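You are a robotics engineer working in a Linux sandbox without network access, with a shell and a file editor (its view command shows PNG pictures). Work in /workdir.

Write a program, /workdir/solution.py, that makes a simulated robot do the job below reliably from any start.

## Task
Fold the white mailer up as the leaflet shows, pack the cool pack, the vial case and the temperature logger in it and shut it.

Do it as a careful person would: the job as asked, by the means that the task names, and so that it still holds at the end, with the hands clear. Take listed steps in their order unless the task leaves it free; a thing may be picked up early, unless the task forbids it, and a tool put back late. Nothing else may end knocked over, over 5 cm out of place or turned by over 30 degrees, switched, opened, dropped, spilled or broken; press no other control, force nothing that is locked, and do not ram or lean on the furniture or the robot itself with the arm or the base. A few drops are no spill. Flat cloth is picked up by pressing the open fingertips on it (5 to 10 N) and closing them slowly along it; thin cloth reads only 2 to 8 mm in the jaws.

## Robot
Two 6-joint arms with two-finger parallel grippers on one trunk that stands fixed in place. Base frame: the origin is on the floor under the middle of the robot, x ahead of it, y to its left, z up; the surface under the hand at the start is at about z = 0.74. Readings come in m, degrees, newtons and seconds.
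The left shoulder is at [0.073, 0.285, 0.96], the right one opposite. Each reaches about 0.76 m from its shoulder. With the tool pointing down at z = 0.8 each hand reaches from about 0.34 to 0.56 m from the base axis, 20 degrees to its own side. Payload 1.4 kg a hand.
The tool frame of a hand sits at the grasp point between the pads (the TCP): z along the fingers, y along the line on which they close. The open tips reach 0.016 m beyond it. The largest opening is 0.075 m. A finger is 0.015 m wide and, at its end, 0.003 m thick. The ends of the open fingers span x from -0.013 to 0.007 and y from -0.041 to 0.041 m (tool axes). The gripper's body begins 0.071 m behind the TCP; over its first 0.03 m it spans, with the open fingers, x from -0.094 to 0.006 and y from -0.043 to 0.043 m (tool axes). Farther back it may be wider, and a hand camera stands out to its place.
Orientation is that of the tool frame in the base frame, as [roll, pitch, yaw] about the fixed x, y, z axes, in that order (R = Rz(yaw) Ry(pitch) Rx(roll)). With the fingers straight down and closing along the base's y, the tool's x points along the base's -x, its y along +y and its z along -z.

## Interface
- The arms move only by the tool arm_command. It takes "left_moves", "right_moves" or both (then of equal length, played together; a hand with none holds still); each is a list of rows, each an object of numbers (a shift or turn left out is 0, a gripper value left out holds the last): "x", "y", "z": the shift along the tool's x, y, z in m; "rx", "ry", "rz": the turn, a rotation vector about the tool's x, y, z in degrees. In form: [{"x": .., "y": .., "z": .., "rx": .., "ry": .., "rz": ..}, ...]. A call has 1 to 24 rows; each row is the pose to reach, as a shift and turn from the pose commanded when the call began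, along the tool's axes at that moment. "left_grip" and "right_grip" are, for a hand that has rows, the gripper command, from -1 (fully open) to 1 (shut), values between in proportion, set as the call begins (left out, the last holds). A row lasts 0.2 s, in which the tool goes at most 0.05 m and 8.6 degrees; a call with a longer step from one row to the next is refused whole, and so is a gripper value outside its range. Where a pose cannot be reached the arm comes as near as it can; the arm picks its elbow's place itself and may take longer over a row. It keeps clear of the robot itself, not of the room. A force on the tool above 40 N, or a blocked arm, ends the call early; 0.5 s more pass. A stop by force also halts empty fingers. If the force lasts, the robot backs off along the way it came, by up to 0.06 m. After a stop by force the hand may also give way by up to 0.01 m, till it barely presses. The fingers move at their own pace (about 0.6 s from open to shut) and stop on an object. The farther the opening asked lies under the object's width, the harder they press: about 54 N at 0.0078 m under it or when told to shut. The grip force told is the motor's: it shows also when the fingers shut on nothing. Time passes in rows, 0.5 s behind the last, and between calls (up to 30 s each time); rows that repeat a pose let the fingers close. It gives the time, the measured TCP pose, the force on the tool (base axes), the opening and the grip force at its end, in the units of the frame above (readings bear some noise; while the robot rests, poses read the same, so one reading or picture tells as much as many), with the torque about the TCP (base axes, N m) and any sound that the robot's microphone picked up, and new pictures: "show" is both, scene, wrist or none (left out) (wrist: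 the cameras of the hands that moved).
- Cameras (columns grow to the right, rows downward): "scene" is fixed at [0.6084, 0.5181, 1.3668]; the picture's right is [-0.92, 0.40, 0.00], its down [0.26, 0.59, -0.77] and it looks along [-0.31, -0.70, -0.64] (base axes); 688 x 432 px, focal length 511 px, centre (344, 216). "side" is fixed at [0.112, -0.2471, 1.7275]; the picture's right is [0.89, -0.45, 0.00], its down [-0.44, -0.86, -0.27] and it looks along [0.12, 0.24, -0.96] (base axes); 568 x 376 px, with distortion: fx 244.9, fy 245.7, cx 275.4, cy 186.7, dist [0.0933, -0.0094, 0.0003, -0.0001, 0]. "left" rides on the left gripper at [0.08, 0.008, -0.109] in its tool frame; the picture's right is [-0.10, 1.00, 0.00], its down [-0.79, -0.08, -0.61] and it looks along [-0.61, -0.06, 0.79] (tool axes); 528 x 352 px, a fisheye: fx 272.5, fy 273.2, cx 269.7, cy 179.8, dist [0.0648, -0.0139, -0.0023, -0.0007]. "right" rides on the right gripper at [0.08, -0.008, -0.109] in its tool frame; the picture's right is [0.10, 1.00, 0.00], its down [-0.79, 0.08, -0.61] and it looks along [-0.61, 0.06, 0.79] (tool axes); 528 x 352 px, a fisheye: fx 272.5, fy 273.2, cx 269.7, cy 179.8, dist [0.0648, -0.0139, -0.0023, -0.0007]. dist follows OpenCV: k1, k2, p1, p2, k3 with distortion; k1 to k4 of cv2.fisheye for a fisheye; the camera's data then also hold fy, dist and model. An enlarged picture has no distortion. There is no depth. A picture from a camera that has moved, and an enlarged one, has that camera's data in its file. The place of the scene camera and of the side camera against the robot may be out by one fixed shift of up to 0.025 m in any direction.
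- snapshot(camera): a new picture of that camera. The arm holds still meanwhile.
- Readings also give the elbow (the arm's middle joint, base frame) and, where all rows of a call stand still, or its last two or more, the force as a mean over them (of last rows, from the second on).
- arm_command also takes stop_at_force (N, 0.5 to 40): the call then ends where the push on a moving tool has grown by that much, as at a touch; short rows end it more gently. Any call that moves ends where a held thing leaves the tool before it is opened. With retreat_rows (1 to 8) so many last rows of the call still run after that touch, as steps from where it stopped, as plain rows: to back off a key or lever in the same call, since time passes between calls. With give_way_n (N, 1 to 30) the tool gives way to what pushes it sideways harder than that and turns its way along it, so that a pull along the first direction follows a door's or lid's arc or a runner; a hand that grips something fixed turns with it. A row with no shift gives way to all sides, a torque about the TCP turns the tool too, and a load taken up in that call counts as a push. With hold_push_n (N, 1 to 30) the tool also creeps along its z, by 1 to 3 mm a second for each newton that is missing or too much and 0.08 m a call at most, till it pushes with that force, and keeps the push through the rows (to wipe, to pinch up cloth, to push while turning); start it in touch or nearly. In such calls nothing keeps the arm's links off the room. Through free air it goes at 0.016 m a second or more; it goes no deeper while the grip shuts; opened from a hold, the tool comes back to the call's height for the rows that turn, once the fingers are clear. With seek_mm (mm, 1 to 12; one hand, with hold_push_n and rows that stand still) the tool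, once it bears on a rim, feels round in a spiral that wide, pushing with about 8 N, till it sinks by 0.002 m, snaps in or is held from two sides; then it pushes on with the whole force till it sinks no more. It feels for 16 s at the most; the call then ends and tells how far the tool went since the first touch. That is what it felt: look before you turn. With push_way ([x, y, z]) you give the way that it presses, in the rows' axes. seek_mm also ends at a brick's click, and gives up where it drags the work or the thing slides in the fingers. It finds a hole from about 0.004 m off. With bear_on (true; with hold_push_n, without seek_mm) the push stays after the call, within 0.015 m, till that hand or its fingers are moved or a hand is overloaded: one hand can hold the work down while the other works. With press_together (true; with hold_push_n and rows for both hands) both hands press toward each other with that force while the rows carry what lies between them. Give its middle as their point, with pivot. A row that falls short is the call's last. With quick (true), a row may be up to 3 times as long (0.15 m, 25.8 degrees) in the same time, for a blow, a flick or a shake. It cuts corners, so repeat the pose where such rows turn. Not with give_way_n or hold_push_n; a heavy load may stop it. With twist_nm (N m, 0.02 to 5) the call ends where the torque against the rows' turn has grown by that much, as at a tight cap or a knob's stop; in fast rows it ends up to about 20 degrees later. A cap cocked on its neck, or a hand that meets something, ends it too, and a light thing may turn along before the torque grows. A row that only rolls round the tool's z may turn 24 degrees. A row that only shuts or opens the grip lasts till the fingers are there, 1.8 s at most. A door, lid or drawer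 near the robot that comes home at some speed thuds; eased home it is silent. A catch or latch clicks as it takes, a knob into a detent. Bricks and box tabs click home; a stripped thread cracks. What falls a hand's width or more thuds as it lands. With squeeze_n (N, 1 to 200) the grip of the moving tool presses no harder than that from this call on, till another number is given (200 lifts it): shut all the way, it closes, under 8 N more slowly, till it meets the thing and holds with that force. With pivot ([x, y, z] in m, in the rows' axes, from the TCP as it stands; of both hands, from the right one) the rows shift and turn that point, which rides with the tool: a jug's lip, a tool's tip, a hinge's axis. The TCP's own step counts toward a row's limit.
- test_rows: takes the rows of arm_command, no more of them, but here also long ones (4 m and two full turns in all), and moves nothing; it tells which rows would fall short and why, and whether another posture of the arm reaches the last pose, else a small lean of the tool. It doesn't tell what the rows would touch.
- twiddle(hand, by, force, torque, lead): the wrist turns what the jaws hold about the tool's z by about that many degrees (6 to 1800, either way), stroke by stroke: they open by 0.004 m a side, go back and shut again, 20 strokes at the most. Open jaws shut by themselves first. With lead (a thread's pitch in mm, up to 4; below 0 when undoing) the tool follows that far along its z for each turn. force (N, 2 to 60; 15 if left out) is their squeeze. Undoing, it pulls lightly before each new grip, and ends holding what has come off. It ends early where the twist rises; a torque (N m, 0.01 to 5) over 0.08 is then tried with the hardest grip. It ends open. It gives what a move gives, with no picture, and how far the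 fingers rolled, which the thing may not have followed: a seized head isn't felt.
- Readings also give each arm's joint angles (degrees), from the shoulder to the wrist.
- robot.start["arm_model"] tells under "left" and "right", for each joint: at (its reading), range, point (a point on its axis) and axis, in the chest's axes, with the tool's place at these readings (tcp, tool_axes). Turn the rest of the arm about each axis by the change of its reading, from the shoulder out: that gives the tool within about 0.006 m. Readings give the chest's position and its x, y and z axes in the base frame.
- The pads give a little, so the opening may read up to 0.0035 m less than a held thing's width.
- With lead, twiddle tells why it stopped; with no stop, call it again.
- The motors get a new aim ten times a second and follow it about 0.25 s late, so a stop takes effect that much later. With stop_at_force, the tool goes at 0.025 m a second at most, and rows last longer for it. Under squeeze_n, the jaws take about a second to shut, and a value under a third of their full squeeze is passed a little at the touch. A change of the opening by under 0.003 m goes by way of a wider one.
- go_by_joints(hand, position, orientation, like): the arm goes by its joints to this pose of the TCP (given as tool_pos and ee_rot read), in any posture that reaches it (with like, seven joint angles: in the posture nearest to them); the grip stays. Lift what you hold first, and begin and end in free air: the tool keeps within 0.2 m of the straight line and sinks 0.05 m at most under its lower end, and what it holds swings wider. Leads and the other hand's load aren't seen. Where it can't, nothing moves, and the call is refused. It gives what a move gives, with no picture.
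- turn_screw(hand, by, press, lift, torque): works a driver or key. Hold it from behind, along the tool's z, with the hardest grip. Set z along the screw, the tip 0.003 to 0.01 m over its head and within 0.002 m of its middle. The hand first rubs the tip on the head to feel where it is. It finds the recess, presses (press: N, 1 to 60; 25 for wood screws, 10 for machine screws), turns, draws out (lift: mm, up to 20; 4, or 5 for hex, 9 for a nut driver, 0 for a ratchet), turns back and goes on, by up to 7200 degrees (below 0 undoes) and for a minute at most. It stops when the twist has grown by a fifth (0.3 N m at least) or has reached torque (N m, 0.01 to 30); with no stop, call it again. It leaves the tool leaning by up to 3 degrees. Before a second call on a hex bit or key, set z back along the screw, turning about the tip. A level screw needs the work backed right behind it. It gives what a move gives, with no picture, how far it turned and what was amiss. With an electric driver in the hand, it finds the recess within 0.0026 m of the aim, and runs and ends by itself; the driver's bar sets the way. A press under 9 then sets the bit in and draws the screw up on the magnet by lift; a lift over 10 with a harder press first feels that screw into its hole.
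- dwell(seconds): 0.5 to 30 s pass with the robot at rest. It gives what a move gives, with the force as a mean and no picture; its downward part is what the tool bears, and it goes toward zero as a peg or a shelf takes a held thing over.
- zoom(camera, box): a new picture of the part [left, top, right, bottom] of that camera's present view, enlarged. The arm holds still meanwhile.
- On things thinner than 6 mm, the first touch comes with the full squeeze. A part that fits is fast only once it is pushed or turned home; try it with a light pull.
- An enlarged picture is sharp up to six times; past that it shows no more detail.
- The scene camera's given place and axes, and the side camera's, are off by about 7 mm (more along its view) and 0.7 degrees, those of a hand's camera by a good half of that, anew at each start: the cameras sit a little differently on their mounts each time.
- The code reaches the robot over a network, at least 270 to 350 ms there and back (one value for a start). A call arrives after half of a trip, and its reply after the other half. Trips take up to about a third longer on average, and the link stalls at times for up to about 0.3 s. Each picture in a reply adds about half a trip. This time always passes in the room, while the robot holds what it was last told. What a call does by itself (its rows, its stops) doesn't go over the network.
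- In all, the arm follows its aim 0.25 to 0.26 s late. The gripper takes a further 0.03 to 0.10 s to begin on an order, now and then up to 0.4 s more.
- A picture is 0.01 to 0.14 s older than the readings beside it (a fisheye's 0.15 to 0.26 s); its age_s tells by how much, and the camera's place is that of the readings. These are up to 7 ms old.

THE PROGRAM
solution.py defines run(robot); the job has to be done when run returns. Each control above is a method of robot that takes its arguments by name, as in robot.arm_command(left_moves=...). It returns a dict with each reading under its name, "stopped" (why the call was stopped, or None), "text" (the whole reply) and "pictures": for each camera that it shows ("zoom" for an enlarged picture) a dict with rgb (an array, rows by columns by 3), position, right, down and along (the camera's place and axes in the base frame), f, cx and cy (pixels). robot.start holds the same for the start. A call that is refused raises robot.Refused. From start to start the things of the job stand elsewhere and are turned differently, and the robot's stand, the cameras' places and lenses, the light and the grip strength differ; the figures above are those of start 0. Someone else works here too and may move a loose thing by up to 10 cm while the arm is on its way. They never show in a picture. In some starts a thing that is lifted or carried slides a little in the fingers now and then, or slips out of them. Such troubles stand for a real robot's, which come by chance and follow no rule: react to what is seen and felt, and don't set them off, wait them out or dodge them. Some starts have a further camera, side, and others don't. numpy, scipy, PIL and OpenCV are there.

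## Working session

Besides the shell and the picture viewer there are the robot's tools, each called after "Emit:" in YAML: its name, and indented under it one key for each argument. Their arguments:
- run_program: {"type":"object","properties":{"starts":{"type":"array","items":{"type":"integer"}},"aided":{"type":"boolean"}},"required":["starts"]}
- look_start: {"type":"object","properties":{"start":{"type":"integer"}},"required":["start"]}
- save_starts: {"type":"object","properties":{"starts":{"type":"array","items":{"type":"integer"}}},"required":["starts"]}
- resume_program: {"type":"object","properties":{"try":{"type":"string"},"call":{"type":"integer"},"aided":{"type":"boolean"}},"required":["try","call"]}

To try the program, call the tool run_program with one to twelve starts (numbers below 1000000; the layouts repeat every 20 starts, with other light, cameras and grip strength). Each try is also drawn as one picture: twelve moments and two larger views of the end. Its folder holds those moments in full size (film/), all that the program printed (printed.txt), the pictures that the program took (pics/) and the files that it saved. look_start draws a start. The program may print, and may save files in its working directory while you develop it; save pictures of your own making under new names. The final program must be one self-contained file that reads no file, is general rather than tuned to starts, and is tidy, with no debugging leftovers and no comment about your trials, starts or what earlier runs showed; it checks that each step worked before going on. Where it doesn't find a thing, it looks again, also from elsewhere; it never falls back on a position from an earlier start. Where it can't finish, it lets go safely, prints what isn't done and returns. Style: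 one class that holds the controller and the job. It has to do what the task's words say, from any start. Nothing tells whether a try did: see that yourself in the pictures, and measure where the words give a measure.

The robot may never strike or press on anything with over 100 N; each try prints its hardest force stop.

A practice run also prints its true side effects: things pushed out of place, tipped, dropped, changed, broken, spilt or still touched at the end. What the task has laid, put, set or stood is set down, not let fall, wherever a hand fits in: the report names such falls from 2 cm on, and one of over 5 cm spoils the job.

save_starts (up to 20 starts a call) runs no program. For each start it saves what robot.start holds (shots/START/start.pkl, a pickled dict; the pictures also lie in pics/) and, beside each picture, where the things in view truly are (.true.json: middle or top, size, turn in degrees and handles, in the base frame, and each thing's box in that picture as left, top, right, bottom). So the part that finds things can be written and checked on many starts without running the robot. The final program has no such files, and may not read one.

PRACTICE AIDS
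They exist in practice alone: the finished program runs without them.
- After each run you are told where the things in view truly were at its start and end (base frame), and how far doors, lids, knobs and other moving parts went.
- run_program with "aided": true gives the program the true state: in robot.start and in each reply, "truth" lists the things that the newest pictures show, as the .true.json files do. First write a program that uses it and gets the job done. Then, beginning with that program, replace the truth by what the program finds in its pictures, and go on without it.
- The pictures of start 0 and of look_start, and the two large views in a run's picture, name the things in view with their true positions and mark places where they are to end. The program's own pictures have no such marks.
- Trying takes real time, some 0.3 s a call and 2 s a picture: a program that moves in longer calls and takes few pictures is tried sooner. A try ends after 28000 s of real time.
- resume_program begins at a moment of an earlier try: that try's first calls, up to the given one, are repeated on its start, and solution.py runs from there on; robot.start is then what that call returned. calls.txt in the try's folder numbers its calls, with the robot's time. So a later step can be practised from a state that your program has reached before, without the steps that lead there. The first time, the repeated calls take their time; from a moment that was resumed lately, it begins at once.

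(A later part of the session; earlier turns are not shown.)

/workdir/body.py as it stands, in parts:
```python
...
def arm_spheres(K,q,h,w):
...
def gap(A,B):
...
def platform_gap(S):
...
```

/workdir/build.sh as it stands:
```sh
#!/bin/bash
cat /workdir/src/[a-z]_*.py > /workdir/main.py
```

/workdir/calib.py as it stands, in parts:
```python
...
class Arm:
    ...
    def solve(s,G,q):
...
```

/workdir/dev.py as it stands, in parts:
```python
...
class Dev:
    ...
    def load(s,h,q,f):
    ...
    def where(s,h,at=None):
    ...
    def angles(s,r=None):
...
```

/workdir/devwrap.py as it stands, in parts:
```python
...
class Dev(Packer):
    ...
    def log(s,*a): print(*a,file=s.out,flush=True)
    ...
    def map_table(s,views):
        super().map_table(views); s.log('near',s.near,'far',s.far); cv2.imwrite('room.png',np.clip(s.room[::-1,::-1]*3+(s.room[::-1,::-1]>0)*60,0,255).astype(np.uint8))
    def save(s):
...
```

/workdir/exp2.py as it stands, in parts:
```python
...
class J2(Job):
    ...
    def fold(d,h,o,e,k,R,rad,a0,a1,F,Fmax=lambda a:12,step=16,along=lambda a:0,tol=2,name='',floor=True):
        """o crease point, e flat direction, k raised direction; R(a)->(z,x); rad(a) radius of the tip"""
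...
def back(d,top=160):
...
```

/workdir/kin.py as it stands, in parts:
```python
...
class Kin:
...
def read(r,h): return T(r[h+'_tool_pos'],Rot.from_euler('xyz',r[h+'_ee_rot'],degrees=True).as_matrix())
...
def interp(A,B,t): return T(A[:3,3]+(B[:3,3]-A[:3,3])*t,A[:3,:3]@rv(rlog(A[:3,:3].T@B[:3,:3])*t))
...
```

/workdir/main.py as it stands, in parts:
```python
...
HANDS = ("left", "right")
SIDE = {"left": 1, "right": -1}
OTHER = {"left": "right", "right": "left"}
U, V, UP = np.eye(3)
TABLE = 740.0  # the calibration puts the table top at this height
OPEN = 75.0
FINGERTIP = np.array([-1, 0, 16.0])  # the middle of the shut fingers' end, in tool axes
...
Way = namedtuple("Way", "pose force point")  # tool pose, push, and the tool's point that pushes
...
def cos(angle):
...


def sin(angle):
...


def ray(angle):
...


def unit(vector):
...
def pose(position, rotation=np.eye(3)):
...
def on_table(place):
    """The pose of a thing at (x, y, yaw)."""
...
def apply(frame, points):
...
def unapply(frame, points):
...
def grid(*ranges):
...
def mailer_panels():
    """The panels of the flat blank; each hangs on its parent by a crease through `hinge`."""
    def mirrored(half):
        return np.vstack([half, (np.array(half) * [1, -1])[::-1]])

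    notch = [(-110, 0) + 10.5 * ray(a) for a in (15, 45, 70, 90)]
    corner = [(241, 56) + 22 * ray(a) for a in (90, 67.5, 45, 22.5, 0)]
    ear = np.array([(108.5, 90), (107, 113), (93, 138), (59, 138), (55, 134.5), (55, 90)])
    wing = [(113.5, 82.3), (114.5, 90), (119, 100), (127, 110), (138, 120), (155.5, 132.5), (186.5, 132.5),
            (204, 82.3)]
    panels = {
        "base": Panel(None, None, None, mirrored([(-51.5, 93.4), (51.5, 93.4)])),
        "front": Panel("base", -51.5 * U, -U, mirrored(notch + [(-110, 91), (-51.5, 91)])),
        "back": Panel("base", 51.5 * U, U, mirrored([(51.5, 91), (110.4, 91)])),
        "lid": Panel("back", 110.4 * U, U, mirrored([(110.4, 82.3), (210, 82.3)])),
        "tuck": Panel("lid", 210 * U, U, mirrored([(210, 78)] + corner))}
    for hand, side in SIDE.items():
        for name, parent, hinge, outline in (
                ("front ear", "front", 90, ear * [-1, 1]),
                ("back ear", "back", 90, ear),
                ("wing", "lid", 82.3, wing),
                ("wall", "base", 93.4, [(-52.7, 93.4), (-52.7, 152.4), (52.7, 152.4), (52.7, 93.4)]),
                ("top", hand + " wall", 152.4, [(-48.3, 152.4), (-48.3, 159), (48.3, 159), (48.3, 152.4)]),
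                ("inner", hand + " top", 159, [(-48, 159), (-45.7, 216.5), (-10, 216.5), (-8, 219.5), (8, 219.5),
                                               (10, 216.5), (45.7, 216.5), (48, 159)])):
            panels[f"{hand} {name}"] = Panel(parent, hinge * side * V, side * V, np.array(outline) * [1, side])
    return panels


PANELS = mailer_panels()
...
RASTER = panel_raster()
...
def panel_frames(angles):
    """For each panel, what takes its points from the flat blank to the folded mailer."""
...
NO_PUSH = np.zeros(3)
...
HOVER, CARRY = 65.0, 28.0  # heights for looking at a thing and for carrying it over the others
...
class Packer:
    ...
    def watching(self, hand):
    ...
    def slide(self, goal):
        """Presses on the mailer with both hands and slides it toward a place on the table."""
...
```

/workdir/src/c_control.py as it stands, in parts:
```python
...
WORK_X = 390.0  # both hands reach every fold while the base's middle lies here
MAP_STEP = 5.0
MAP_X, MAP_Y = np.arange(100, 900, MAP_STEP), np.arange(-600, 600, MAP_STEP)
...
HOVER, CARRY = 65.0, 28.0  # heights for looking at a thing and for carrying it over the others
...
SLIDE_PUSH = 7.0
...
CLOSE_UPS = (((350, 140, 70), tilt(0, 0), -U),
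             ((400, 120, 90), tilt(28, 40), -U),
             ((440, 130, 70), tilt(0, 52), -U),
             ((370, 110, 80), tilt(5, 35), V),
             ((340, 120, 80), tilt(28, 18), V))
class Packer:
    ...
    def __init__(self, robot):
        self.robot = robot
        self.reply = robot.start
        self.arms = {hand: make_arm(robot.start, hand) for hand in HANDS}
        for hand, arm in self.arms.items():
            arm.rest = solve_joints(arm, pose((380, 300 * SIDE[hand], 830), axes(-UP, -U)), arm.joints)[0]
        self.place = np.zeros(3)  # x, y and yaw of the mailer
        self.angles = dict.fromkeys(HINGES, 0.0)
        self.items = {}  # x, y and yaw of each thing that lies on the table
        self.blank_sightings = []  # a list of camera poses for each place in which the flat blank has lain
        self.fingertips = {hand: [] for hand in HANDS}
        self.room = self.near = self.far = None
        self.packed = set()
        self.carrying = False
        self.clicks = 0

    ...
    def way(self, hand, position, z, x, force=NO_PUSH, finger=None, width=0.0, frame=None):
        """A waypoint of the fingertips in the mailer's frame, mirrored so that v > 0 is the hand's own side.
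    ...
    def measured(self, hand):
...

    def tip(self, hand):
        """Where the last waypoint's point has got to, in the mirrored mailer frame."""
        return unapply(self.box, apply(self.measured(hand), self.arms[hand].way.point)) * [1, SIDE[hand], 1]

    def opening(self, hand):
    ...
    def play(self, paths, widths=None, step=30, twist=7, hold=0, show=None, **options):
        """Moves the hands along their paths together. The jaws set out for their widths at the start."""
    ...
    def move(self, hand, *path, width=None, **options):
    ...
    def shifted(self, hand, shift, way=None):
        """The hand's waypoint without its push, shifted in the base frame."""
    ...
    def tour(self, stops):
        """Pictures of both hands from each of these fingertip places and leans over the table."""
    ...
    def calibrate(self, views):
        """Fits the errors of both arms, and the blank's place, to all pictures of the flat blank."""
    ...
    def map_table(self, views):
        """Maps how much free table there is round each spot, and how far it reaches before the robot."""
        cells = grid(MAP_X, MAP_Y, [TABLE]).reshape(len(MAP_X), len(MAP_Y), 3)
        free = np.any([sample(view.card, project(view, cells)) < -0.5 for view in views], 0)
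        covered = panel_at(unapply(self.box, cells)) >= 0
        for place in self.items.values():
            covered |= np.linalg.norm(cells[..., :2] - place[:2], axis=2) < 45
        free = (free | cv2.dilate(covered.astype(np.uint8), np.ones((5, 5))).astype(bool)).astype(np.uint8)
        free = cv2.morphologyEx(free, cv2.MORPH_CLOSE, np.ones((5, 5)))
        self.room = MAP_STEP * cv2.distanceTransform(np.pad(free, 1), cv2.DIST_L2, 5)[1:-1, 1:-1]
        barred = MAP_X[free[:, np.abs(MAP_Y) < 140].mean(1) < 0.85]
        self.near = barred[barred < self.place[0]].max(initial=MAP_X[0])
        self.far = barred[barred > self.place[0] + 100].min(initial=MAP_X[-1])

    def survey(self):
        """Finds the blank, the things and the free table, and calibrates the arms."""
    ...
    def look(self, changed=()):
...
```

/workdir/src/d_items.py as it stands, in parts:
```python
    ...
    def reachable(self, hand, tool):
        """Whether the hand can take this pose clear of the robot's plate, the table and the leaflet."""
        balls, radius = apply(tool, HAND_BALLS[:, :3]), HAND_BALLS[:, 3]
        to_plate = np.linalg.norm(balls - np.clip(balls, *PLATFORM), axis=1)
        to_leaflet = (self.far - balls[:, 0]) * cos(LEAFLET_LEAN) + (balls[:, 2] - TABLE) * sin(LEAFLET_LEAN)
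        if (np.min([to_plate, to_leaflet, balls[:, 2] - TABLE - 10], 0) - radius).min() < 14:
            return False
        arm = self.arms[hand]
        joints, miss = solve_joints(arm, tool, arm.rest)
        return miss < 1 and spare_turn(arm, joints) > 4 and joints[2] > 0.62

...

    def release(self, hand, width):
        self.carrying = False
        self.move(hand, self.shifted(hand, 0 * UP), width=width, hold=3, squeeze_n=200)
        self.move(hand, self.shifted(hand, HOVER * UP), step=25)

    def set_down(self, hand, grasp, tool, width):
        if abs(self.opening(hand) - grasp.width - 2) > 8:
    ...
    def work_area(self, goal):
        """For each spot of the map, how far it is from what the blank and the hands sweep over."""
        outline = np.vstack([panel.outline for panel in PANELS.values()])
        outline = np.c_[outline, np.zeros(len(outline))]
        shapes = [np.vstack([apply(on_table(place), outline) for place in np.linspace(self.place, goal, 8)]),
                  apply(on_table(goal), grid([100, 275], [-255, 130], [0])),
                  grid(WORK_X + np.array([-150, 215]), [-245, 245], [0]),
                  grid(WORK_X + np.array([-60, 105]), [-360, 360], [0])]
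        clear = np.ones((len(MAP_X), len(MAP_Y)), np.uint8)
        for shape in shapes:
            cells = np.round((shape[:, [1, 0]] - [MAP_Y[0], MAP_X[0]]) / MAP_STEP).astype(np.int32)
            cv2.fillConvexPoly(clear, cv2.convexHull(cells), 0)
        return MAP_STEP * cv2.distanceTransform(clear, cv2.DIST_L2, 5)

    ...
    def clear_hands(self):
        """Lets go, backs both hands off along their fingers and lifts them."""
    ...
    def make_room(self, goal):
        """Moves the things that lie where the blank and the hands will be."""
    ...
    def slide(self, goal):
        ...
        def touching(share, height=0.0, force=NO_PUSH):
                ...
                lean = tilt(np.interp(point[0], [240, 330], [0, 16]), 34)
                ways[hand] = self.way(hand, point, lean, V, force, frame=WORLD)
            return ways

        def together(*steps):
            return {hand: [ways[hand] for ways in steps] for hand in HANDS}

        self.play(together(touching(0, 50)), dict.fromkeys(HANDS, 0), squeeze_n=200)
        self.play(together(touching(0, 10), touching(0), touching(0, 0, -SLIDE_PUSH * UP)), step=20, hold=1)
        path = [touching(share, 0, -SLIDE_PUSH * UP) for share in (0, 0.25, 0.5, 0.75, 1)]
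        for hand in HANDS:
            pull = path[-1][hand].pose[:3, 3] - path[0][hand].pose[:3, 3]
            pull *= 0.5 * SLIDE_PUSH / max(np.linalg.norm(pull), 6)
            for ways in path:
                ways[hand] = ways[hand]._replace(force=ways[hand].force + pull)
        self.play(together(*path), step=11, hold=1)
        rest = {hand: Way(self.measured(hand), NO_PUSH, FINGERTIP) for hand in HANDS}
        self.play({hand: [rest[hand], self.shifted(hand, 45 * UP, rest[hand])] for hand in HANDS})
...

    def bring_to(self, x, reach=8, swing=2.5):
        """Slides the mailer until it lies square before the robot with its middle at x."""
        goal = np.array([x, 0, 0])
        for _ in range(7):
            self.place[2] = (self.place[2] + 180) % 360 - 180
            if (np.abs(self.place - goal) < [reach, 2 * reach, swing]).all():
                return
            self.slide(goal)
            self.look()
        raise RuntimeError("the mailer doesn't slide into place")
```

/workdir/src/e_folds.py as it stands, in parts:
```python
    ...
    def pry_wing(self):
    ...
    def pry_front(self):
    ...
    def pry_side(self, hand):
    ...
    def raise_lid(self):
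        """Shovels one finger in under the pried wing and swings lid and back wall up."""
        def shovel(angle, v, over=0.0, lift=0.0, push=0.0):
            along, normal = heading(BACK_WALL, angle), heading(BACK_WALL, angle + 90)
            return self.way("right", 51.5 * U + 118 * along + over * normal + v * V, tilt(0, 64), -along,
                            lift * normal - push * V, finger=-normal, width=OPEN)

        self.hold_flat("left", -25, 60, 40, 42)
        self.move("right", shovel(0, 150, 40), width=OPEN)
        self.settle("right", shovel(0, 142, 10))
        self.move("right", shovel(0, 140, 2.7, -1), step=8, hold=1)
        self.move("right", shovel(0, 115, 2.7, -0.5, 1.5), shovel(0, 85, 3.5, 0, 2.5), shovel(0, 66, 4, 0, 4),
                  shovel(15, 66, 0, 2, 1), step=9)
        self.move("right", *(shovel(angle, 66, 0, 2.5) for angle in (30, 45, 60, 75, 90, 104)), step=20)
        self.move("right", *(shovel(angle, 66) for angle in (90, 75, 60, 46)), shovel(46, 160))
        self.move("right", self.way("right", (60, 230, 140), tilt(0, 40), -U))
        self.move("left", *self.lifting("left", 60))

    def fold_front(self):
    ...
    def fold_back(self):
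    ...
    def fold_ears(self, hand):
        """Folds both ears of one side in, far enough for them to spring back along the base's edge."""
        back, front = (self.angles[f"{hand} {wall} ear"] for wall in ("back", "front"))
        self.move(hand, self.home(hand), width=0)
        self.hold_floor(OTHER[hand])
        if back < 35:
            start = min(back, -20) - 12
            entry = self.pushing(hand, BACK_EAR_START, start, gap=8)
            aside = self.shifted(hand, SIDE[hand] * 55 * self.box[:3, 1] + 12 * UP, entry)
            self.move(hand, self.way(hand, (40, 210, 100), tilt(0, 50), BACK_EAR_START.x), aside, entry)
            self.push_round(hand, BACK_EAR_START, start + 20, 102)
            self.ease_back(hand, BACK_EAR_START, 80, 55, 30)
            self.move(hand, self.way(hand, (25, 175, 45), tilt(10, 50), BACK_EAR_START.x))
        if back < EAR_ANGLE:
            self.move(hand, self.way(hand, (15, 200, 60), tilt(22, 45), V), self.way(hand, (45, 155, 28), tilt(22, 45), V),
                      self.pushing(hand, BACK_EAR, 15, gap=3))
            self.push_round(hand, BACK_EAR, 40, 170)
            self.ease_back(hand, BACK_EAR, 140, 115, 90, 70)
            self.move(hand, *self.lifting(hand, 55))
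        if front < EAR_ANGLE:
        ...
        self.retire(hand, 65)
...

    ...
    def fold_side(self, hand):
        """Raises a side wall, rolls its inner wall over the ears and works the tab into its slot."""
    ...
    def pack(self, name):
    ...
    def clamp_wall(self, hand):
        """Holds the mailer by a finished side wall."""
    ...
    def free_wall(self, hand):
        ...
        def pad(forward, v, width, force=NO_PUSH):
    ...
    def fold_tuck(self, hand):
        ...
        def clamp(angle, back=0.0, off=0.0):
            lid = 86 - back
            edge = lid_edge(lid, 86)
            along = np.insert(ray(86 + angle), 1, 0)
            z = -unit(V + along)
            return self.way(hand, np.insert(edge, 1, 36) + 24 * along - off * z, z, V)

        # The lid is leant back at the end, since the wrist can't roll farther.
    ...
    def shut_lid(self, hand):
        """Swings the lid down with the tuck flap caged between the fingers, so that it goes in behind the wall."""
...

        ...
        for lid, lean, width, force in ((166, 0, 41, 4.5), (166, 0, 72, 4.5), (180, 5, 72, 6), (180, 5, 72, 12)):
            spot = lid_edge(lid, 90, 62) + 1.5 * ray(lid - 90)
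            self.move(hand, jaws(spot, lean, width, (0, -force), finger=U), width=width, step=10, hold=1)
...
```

```bash
cd /workdir && cat > src/b_course.py <<'E'


# ---------------------------------------------------------------- the courses of the folds

# A flap is pushed round a point of its crease, from `flat` through `raised`, by fingers whose x axis is near x.
# They touch it within its length and under its top, begin with `force`, go on by `stride` and end within `slack`
# of the goal. They follow a slip along the flap beyond `slip`. A row of the course gives for an angle the
# fingertips' distance from the crease, the hand's lean (as for tilt), the hardest push and a push toward the crease.
Fold = namedtuple("Fold", "crease flat raised x length top force stride slack slip course")
FRONT_WALL = Fold(np.array([-51.5, 28, 1.5]), -U, UP, V, 59, 99, 4.5, 20, 2, 4,
                  [(20, 57, 33, 18, 8, 1.5), (45, 57, 33, 18, 8, 0), (80, 47, 33, 18, 8, 0),
                   (130, 47, 33, 18, 8, 0), (140, 47, 33, 18, 28, 0)])
BACK_WALL = Fold(np.array([51.5, 55, 1.5]), U, UP, -U, 211, 6, 2, 20, 1.5, 99,
                 [(45, 105, 0, 58, 7, 0), (90, 80, 0, 58, 7, 0), (105, 66, 0, 58, 7, 0),
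                  (130, 45, 0, 26, 7, 0), (140, 45, 0, 20, 28, 0)])
BACK_EAR_START = Fold(np.array([51.5, 90, 18]), V, -U, 0.1 * V - U, 48, 48, 1.2, 35, 5, 99,
                      [(30, 37, 0, 54, 4, 0), (100, 37, 18, 54, 4, 0)])
BACK_EAR = Fold(np.array([51.5, 90, 22]), V, -U, V, 48, 48, 1, 35, 3, 99,
                [(35, 37, 22, 45, 4, 0), (100, 37, 30, 33, 4, 0)])
FRONT_EAR = Fold(np.array([-51.5, 90, 16]), V, U, V, 48, 48, 1.2, 35, 3, 99,
                 [(0, 38, 18, 32, 4, 0), (50, 38, 16, 39, 4, 0), (120, 38, 0, 40, 4, 0)])
WING = Fold(np.array([53.4, 82.3, 108.5]), V, -U, -UP, 50, 999, 2.8, 22, 8, 99, [(0, 39, 0, 68, 5, 0)])
PRY_PUSH = 22.0
EAR_ANGLE = 72
WALL_TOP = np.array([93.4, 60.5])  # v and w of an upright side wall's upper crease
SLOTS = {"vial case": (-10, 0), "cool pack": (38, 7), "temperature logger": (-50, -7)}  # v, and the hand's roll
# Shutting the lid: its angle from flat, the tuck flap's angle, the front finger's distance from the flap's crease,
# the hand's lean and the jaws' width. Narrowed, the jaws also bear on the lid's back.
SHUTTING = ((86, 58, 34, 12, 50), (95, 68, 34, 7, 50), (108, 76, 34, 3, 50), (120, 84, 34, 0, 50),
            (130, 90, 34, 0, 45.5), (137, 99, 32, 5, 45.5), (143, 107, 30, 10, 41), (149, 111, 29, 15, 41),
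            (156, 109, 27, 19, 41), (163, 105, 25, 22, 41))


def course(fold, angle):
    angles, *columns = np.transpose(fold.course)
    return [np.interp(angle, angles, column) for column in columns]


def heading(fold, angle):
    return fold.flat * cos(angle) + fold.raised * sin(angle)


def lid_point(lid, back, distance=99.6):
    """The u and w of a point on the lid, by the lid's and the back wall's angles from flat."""
    return (51.5, 1.5) + 59 * ray(back) + distance * ray(lid)


def tuck_push(lid, tuck, radius, back, lean=None):
    """Where the front finger bears on the tuck flap, and the push that holds both creases at these angles.

    With the hand's lean given, the rear finger bears on the lid as well.
    """
    hinge, edge = lid_point(lid, back, 0), lid_point(lid, back)
    outside = ray(lid + tuck - 90)
    spot = edge + radius * ray(lid + tuck) + 1.5 * outside
    moments = np.clip([3.3 * (tuck - 51), 12 * (lid - 88)], 0, [160, 170])  # N mm
    if lean is None:
        return spot, np.linalg.solve([(spot - pivot)[::-1] * (-1, 1) for pivot in (edge, hinge)], moments)
    front = moments[0] / radius
    width = (1.5 - (spot - hinge) @ ray(lid - 90)) / (ray(lean) @ ray(lid - 90))
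    rear = (moments[1] - front * (radius + 99.6 * cos(tuck))) / ((spot + width * ray(lean) - hinge) @ ray(lid))
    return spot, -front * outside - max(rear, 0) * ray(lid - 90)
E
git init -q 2>/dev/null; python3 - <<'E'
import re
def sub(f,a,b,c=1):
    s=open(f).read(); assert a in s,(f,a); open(f,'w').write(s.replace(a,b) if c==0 else s.replace(a,b,c))
f='src/e_folds.py'
sub(f,'''            lid = 86 - back
            edge = lid_edge(lid, 86)
            along = np.insert(ray(86 + angle), 1, 0)
            z = -unit(V + along)
            return self.way(hand, np.insert(edge, 1, 36) + 24 * along - off * z, z, V)
''','''            along = np.insert(ray(86 + angle), 1, 0)
            z = -unit(V + along)
            return self.way(hand, np.insert(lid_point(86 - back, 86), 1, 36) + 24 * along - off * z, z, V)
''')
sub(f,'lid_edge(lid, 90, 62)','lid_point(lid, 90, 62)')
f='src/c_control.py'
sub(f,'''    def tip(self, hand):
        """Where the last waypoint's point has got to, in the mirrored mailer frame."""
        return unapply(self.box, apply(self.measured(hand), self.arms[hand].way.point)) * [1, SIDE[hand], 1]
''','''    def tip(self, hand, tool=None):
        """Where the last waypoint's point has got to, or lies for this tool pose, in the mirrored mailer frame."""
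        tool = self.measured(hand) if tool is None else tool
        return unapply(self.box, apply(tool, self.arms[hand].way.point)) * [1, SIDE[hand], 1]
''')
sub(f,'self.room = self.near = self.far = None','self.room = self.near = self.far = self.left = None')
sub(f,'''        free = cv2.morphologyEx(free, cv2.MORPH_CLOSE, np.ones((5, 5)))
        self.room = MAP_STEP * cv2.distanceTransform(np.pad(free, 1), cv2.DIST_L2, 5)[1:-1, 1:-1]
        barred = MAP_X[free[:, np.abs(MAP_Y) < 140].mean(1) < 0.85]
        self.near = barred[barred < self.place[0]].max(initial=MAP_X[0])
        self.far = barred[barred > self.place[0] + 100].min(initial=MAP_X[-1])
''','''        free = cv2.morphologyEx(free, cv2.MORPH_CLOSE, np.ones((3, 3)))
        barred = MAP_X[free[:, np.abs(MAP_Y) < 140].mean(1) < 0.85]
        self.near = barred[barred < self.place[0]].max(initial=MAP_X[0])
        self.far = barred[barred > self.place[0] + 100].min(initial=MAP_X[-1])
        barred = MAP_Y[free[(MAP_X > max(self.near + 20, 230)) & (MAP_X < self.far - 20)].mean(0) < 0.88]
        self.left = barred[barred > 330].min(initial=MAP_Y[-1])
        free[:, MAP_Y >= self.left - 15] = 0
        self.room = MAP_STEP * cv2.distanceTransform(np.pad(free, 1), cv2.DIST_L2, 5)[1:-1, 1:-1]
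''')
sub(f,'''"""Maps how much free table there is round each spot, and how far it reaches before the robot."""''','''"""Maps how much free table there is round each spot, and where it ends in front, behind and on the left."""''')
f='src/d_items.py'
sub(f,'''        if (np.min([to_plate, to_leaflet, balls[:, 2] - TABLE - 10], 0) - radius).min() < 14:
''','''        to_left = np.maximum(self.left + 20 - balls[:, 1], np.where(balls[:, 0] < self.far - 200, 99, 0))
        if (np.min([to_plate, to_leaflet, to_left, balls[:, 2] - TABLE - 10], 0) - radius).min() < 14:
''')
sub(f,'''    def release(self, hand, width):
        self.carrying = False
        self.move(hand, self.shifted(hand, 0 * UP), width=width, hold=3, squeeze_n=200)
        self.move(hand, self.shifted(hand, HOVER * UP), step=25)

    def set_down(self, hand, grasp, tool, width):''','''    def release(self, hand, width, leaving=HOVER * UP):
        self.carrying = False
        self.move(hand, self.shifted(hand, 0 * UP), width=width, hold=3, squeeze_n=200)
        self.move(hand, self.shifted(hand, leaving), step=25)

    def set_down(self, hand, grasp, tool, width, leaving=HOVER * UP):''')
sub(f,'''step=8, hold=1)
        self.release(hand, width)
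''','''step=8, hold=1)
        self.release(hand, width, leaving)
''')
sub(f,'''                  grid(WORK_X + np.array([-150, 215]), [-245, 245], [0]),
                  grid(WORK_X + np.array([-60, 105]), [-360, 360], [0])]''','''                  grid(WORK_X + np.array([-150, 215]), goal[1] + np.array([-245, 245]), [0]),
                  grid(WORK_X + np.array([-60, 105]), goal[1] + np.array([-360, 360]), [0])]''')
sub(f,'''        self.play(together(touching(0, 10), touching(0), touching(0, 0, -SLIDE_PUSH * UP)), step=20, hold=1)
''','''        self.play(together(touching(0, 12)), hold=1)
        self.play(together(touching(0), touching(0, 0, -SLIDE_PUSH * UP)), step=7, hold=1)
''')
sub(f,'''    def bring_to(self, x, reach=8, swing=2.5):
        """Slides the mailer until it lies square before the robot with its middle at x."""
        goal = np.array([x, 0, 0])
        for _ in range(7):''','''    def station(self, behind=0, before=0):
        """The place for a step that needs so much room behind the base's middle and so much table before it."""
        return np.array([max(min(WORK_X, self.far - behind), self.near + before), min(0, self.left - 445), 0])

    def bring_to(self, goal, reach=10, swing=4):
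        """Slides the mailer until it lies at the goal."""
        for _ in range(7):''')
sub('devwrap.py',"s.log('near',s.near,'far',s.far)","s.log('near',s.near,'far',s.far,'left',s.left)")
E
cat > src/f_job.py <<'E'

    # ------------------------------------------------------------ the job

    def achieve(self, goal, station, done, *action, tries=4):
        """Repeats an action, with a new look after each try, until its goal is seen to be reached."""
        for _ in range(tries):
            if done():
                return
            try:
                self.bring_to(station)
                action[0](*action[1:])
            except (RuntimeError, self.robot.Refused) as trouble:
                print(f"Trying again for {goal}: {trouble}")
                self.clear_hands()
            self.look()
        if not done():
            raise RuntimeError(f"gave up on {goal}")

    def beyond(self, **least):
        return lambda: all(self.angles[name.replace("_", " ")] >= angle for name, angle in least.items())

    def side_angle(self, hand):
        return sum(self.angles[f"{hand} {name}"] for name in ("wall", "top", "inner"))

    def prepare(self):
        self.survey()
        flat = self.station(288)
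        self.make_room(flat)
        self.look()
        self.bring_to(flat)
        self.calibrate(self.tour(CLOSE_UPS))

    def lift_lid(self):
        def attempt():
            if self.angles["right wing"] < 5:
                self.pry_wing()
            else:
                self.raise_lid()

        self.achieve("a lifted lid", self.station(288), self.beyond(back=35), attempt, tries=7)

    def pry_walls(self):
        self.achieve("a lifted front wall", self.station(0, 130), self.beyond(front=5), self.pry_front)
        for hand in HANDS:
            self.achieve(f"a lifted {hand} side", self.station(), lambda: self.side_angle(hand) > 9, self.pry_side, hand)

    def raise_walls(self):
        self.achieve("an upright front wall", self.station(), self.beyond(front=80), self.fold_front)
        self.achieve("an upright back wall", self.station(205), self.beyond(back=80), self.fold_back)

    def turn_ears(self):
        for hand in HANDS:
            self.achieve(f"turned-in {hand} ears", self.station(),
                         lambda: min(self.angles[f"{hand} {wall} ear"] for wall in ("front", "back")) >= EAR_ANGLE,
                         self.fold_ears, hand)

    def lock_sides(self):
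        for hand in HANDS:
            self.achieve(f"a locked {hand} side", self.station(), lambda: self.side_angle(hand) > 255, self.fold_side, hand)

    def pack_all(self):
        for name in SLOTS:
            self.achieve(f"a packed {name}", self.station(), lambda: name not in self.items, self.pack, name)

    def turn_flaps(self):
        def holding(action, hand):
            self.clamp_wall(OTHER[hand])
            action(hand)
            self.free_wall(OTHER[hand])

        for hand in HANDS:
            self.achieve(f"a folded {hand} wing", self.station(), lambda: self.angles[hand + " wing"] > 82,
                         holding, self.fold_wing, hand)
        self.achieve("a folded tuck flap", self.station(), self.beyond(tuck=42), holding, self.fold_tuck, "right")

    def shut(self):
        self.achieve("a shut lid", self.station(), self.beyond(lid=82), self.shut_lid, "right")
E
./build.sh; python3 -c "import main"; sed -n '1,40p' kin.py; grep -n "shut\|tuck\|wing" runs/04[6-9]_start9/*.py 2>/dev/null | head; ls runs/049_start9
```

```text
import numpy as np
from scipy.spatial.transform import Rotation as Rot
def rv(v): return Rot.from_rotvec(v).as_matrix()
def rlog(R): return Rot.from_matrix(R).as_rotvec()
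def T(p,R):
    M=np.eye(4); M[:3,:3]=R; M[:3,3]=p; return M
def axrot(a,t):
    K=np.array([[0,-a[2],a[1]],[a[2],0,-a[0]],[-a[1],a[0],0]])
    return np.eye(3)+np.sin(t)*K+(1-np.cos(t))*K@K
IDX=[0,1,3,4,5,6]
class Kin:
    def __init__(s,m):
        s.q0=np.radians(m['at'])[IDX]; s.lim=np.radians(m['range'])[IDX]
        s.pt=np.array(m['point'])[IDX]+[0,0,0.96]; s.ax=np.array(m['axis'])[IDX]; s.ax/=np.linalg.norm(s.ax,axis=1)[:,None]
        s.T0=T(np.array(m['tcp'])+[0,0,0.96],Rot.from_matrix(np.array(m['tool_axes']).T).as_matrix())
    def chain(s,q):
        M=np.eye(4); P=[];A=[];Ms=[]
        for p,a,d in zip(s.pt,s.ax,q-s.q0):
            P.append(M[:3,:3]@p+M[:3,3]); A.append(M[:3,:3]@a)
            R=axrot(a,d); M=M@T(p-R@p,R); Ms.append(M)
        return M@s.T0,np.array(P),np.array(A),Ms
    def fk(s,q): return s.chain(q)[0]
    def jac(s,q):
        M,P,A,_=s.chain(q)
        return M,np.vstack([np.cross(A,M[:3,3]-P).T,A.T])
    def ik(s,G,q=None,clip=False):
        q=(s.q0 if q is None else q).copy()
        for _ in range(60):
            M,J=s.jac(q); e=np.r_[G[:3,3]-M[:3,3],rlog(G[:3,:3]@M[:3,:3].T)*0.2]; J[3:]*=0.2
            if np.linalg.norm(e)<1e-5: break
            d=np.linalg.solve(J.T@J+1e-5*np.eye(6),J.T@e); q+=d*min(1,0.3/np.abs(d).max())
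            q[2]=max(q[2],0.5)
            if clip: q=np.clip(q,s.lim[:,0],s.lim[:,1])
        return q,np.linalg.norm(e)
def ori(z,x):
    z=np.array(z,float); z/=np.linalg.norm(z); x=np.array(x,float); x-=z*(x@z); x/=np.linalg.norm(x)
    return np.stack([x,np.cross(z,x),z],1)
DOWN=np.diag([-1.,1,-1])
def rz(d): return axrot([0,0,1],np.radians(d))
def ry(d): return axrot([0,1,0],np.radians(d))
runs/046_start9/solution.py:6:    wallhold(d,'right'); wing(d,'left',end=15); wallfree(d,'right'); d.refit(); d.save()
runs/046_start9/solution.py:7:    wallhold(d,'left'); wing(d,'right',end=15); d.refit(); d.save()
runs/046_start9/solution.py:9:    tuck(d,'right'); wallfree(d,'left'); d.refit()
runs/047_start9/solution.py:5:    shut(d,'right'); d.mv('left',d.W('left',(-100,330,150),(0,0,-1),(-1,1,0)))
runs/048_start9/solution.py:5:    tophold(d,'left'); shut(d,'right'); d.lift('left',60); d.mv('left',d.W('left',(-100,330,150),(0,0,-1),(-1,1,0)))
runs/049_start9/solution.py:5:    tophold(d,'left'); shut(d,'right'); d.lift('left',60); d.mv('left',d.W('left',(-100,330,150),(0,0,-1),(-1,1,0)))
calls.txt
data.pkl
film
film.png
log.txt
pics
printed.txt
sheet0.jpg
solution.py
state.pkl
```

```bash
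cd /workdir && cat > check.py <<'E'
# dry run of the steps: joint limits, gaps, room needed
import sys,pickle,inspect,numpy as np,cv2
import main; from main import *
import body,kin
ST=pickle.load(open('/workdir/shots/9/start.pkl','rb')); KK={h:kin.Kin(ST['arm_model'][h]) for h in HANDS}
DIST=[cv2.distanceTransform((RASTER!=i).astype(np.uint8),cv2.DIST_L2,5) for i in range(len(PANELS))]
def card_gap(S,box,angles,skip=()):
    P=unapply(box,S[:,:3]); best=(999,'',0)
    for i,(n,F) in enumerate(zip(PANELS,panel_frames(angles))):
        if n in skip: continue
        p=unapply(F,P); c=np.clip(np.round(p[:,:2]+300),0,599).astype(int)
        d=np.hypot(DIST[i][c[:,1],c[:,0]]+np.linalg.norm(p[:,:2]+300-c,axis=1)*(np.abs(p[:,:2]).max(1)>299),p[:,2]-1.5)-1.5-S[:,3]
        best=min(best,(d.min(),n,int(d.argmin())))
    return best
class R: start=ST; Refused=KeyError
class Dry(Packer):
    def __init__(s,place,angles):
        super().__init__(R); s.place=np.array(place,float); s.angles.update(angles); s.reply=dict(ST); s.reply.update(stopped=None,text=''); s.rec={}; s.far=900; s.left=600; s.near=100; s.on=False
        for h in HANDS: s.move(h,s.watching(h))
        s.on=True
    def note(s,k,v,info=''):
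        if k not in s.rec or v<s.rec[k][0]:
            fr=[f for f in inspect.stack(0)[2:12] if f.filename.endswith('main.py') and f.function not in('play','move','settle','take_views','<genexpr>','bear','retire','ease_back','push_round','hold_flat','hold_floor')]
            s.rec[k]=(v,f'{fr[0].function}:{fr[0].lineno}' if fr else '',info)
    def measured(s,hand):
        w=s.arms[hand].way; f=np.linalg.norm(w.force)
        return pose(-w.force/f*(4 if f<20 and s.lagging() else 0))@w.pose if f else w.pose
    def lagging(s): return any(f.function=='push_round' for f in inspect.stack(0)[1:5])
    def opening(s,h): return max(s.arms[h].width,getattr(s,'held',0))
    def send(s,rows,options):
        for row in rows:
            S={}
            for h in HANDS:
                a=s.arms[h]; way,q,qc=row[h] if h in row else (a.way,a.joints,a.sent)
                S[h]=(body.arm_spheres(KK[h],qc,h,a.width),body.arm_spheres(KK[h],q,h,a.width)*1000)
                if h in row and s.on:
                    m=np.degrees(np.minimum(q-a.limits[:,0],a.limits[:,1]-q)); s.note('joint',m.min(),f'{h[0]}J{m.argmin()+1}')
                    s.note('elbow',np.degrees(q[2]),h[0]); s.note('plat',1000*body.platform_gap(S[h][0]),h[0])
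                    P=S[h][1][:-17-6]; P=np.vstack([P,S[h][1][-17:]]); w=P[:,2]-TABLE
                    s.note('behind',-((P[:,0]+P[:,3]*1.1-0.466*np.minimum(w,270)).max()-s.place[0]),h[0])
                    if h=='left':
                        k=P[:,0]>300; s.note('left',-((P[k,1]+P[k,3]-np.interp(w[k]-P[k,3],[70,71,135,136],[5,25,25,50])).max()-s.place[1]))
                    B=S[h][1][S[h][1][:,3]>0]; s.note('table',(B[:,2]-B[:,3]-TABLE).min(),h[0])
                    g=card_gap(B,s.box,s.angles,s.skip); s.note('card',g[0],f'{h[0]} {g[1]} {g[2]}')
            if s.on: s.note('arms',1000*body.gap(S['left'][0],S['right'][0]))
        for hand,(way,joints,sent) in rows[-1].items():
            a=s.arms[hand]; a.way,a.joints,a.sent=way,joints,sent; s.reply[hand+'_joint angles']=np.insert(np.degrees(joints),2,0)
    def take_views(s,paths): s.play(paths,dict.fromkeys(paths,OPEN),step=45,twist=8); return []
    def look(s,*a,**k): s.take_views({h:[s.watching(h)] for h in HANDS})
    def pick(s,name,grasps):
        h='left' if name=='cool pack' else 'right'; s.items[name]=np.array([450,400*SIDE[h],15*SIDE[h]]); g=grasps[0]; s.on=False
        s.move(h,Way(pose(CARRY*UP)@on_table(s.items[name])@g.tool,NO_PUSH,FINGERTIP),width=g.width); s.held=g.width; s.on=True; return h,g
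A0={'right wing':10}; A1={**A0,'back':48}; A2={**A1,'front':6,'left inner':16,'right inner':16}
A3={**A2,'front':87,'left front ear':-33,'right front ear':-33}; A4={**A3,'back':88,'front':82,'left back ear':-33,'right back ear':-33}
A5={**A4,**{f'{h} {w} ear':85 for h in HANDS for w in('front','back')}}
A6={**A5,**{f'{h} {w}':90 for h in HANDS for w in('wall','top','inner')},'back':86}; A7={**A6,'left wing':88,'right wing':88}; A8={**A7,'tuck':51,'back':84}
LID=('back','lid','tuck','left wing','right wing','left back ear','right back ear')
def holding(d,a,h): d.clamp_wall(OTHER[h]); a(h); d.free_wall(OTHER[h])
STEPS={'wingpry':({},lambda d:d.pry_wing(),()),'lid':(A0,lambda d:d.raise_lid(),()),'frontpry':(A1,lambda d:d.pry_front(),()),
 'sidepry':(A1,lambda d:[(d.pry_side(h),d.look()) for h in HANDS],()),'front':(A2,lambda d:d.fold_front(),()),'back':(A3,lambda d:d.fold_back(),LID),
 'earsL':(A4,lambda d:d.fold_ears('left'),()),'earsR':(A4,lambda d:d.fold_ears('right'),()),'sideL':(A5,lambda d:d.fold_side('left'),()),'sideR':(A5,lambda d:d.fold_side('right'),()),
 'pack':(A6,lambda d:[(d.pack(n),d.look()) for n in SLOTS],()),'wingL':(A6,lambda d:holding(d,d.fold_wing,'left'),()),'wingR':(A6,lambda d:holding(d,d.fold_wing,'right'),()),
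 'tuck':(A7,lambda d:holding(d,d.fold_tuck,'right'),LID),'shut':(A8,lambda d:d.shut_lid('right'),LID),
 'slide':({},lambda d:d.slide(d.place+[5,5,3]),()),'slide2':(A4,lambda d:d.slide(d.place+[5,5,3]),()),'slide3':(A6,lambda d:d.slide(d.place+[5,5,3]),()),'close':({},lambda d:d.tour(CLOSE_UPS),())}
def check(name,places,verbose=True):
    A,f,skip=STEPS[name]; rec={}
    for p in places:
        d=Dry(p,A); d.skip=skip
        try: f(d); d.look()
        except RuntimeError as e: d.note('fail',-1,str(e)); import traceback; print('   FAIL',p,e,[f'{x.name}:{x.lineno}' for x in traceback.extract_tb(sys.exc_info()[2])][2:5])
        for k,v in d.rec.items():
            if k not in rec or v[0]<rec[k][0]: rec[k]=v+(p,)
    lim=dict(joint=3,elbow=42,plat=15,arms=14,behind=-140,left=-435,table=8,card=4)
    print(name,' '.join(f'{k} {rec[k][0]:.0f}' for k in lim if k in rec))
    for k in lim:
        if k in rec and rec[k][0]<lim[k]: print('      ',k,f'{rec[k][0]:.0f}',*rec[k][1:])
if __name__=='__main__':
    names=sys.argv[1].split(',') if sys.argv[1]!='all' else STEPS
    places=eval(sys.argv[2]) if len(sys.argv)>2 else [(390,0,0)]
    for n in names: check(n,places)
E
time python3 check.py all
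```

```text
wingpry joint 25 elbow 29 plat 168 arms 146 behind -190 left -181 table 77 card 74
       elbow 29 pry:1177 r (390, 0, 0)
       behind -190 pry:1177 r (390, 0, 0)
   FAIL (390, 0, 0) the right hand can't reach that far ['raise_lid:1234', 'move:772', 'play:748']
lid joint 49 elbow 122 plat 123 arms 149 behind 1 left -234 table 26 card 23
frontpry joint 21 elbow 73 plat 72 arms 13 behind 12 left -181 table 80 card 77
       arms 13 pry:1179  (390, 0, 0)
sidepry joint 21 elbow 82 plat 93 arms 148 behind -50 left -237 table 65 card 31
front joint 29 elbow 106 plat 8 arms 51 behind -44 left -236 table 27 card 10
       plat 8 fold_front:1249 r (390, 0, 0)
back joint 12 elbow 35 plat 95 arms 150 behind -218 left -353 table 21 card 47
       elbow 35 fold_back:1261 r (390, 0, 0)
       behind -218 fold_back:1261 r (390, 0, 0)
earsL joint 21 elbow 72 plat 64 arms 44 behind -173 left -370 table 36 card 5
       behind -173 fold_ears:1276 l (390, 0, 0)
earsR joint 21 elbow 72 plat 64 arms 44 behind -173 left -266 table 36 card 3
       behind -173 fold_ears:1276 r (390, 0, 0)
       card 3 fold_ears:1281 r right wing 0 (390, 0, 0)
sideL joint 23 elbow 112 plat 49 arms 36 behind -64 left -416 table 14 card 10
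sideR joint 23 elbow 112 plat 49 arms 36 behind -64 left -266 table 14 card 10
pack joint 38 elbow 102 plat 64 arms 37 behind -47 left -421 table 63 card 22
wingL joint 20 elbow 99 plat 26 arms 103 behind -87 left -364 table 55 card 2
       card 2 fold_wing:1390 l left wing 13 (390, 0, 0)
wingR joint 20 elbow 99 plat 26 arms 103 behind -87 left -237 table 55 card 0
       card 0 fold_wing:1389 r right wing 11 (390, 0, 0)
tuck joint 11 elbow 69 plat 26 arms 53 behind -44 left -237 table 94 card 54
shut joint 29 elbow 68 plat 97 arms 34 behind 1 left -289 table 67 card 81
slide joint 43 elbow 118 plat 141 arms 80 behind -11 left -253 table 51 card 49
slide2 joint 38 elbow 118 plat 133 arms 150 behind -16 left -306 table 51 card 18
slide3 joint 43 elbow 118 plat 139 arms 95 behind 23 left -239 table 110 card 29
close joint 31 elbow 92 plat 93 arms 95 behind -114 left -282 table 92 card 90
real	0m22.210s
user	0m19.612s
sys	0m1.318s
```

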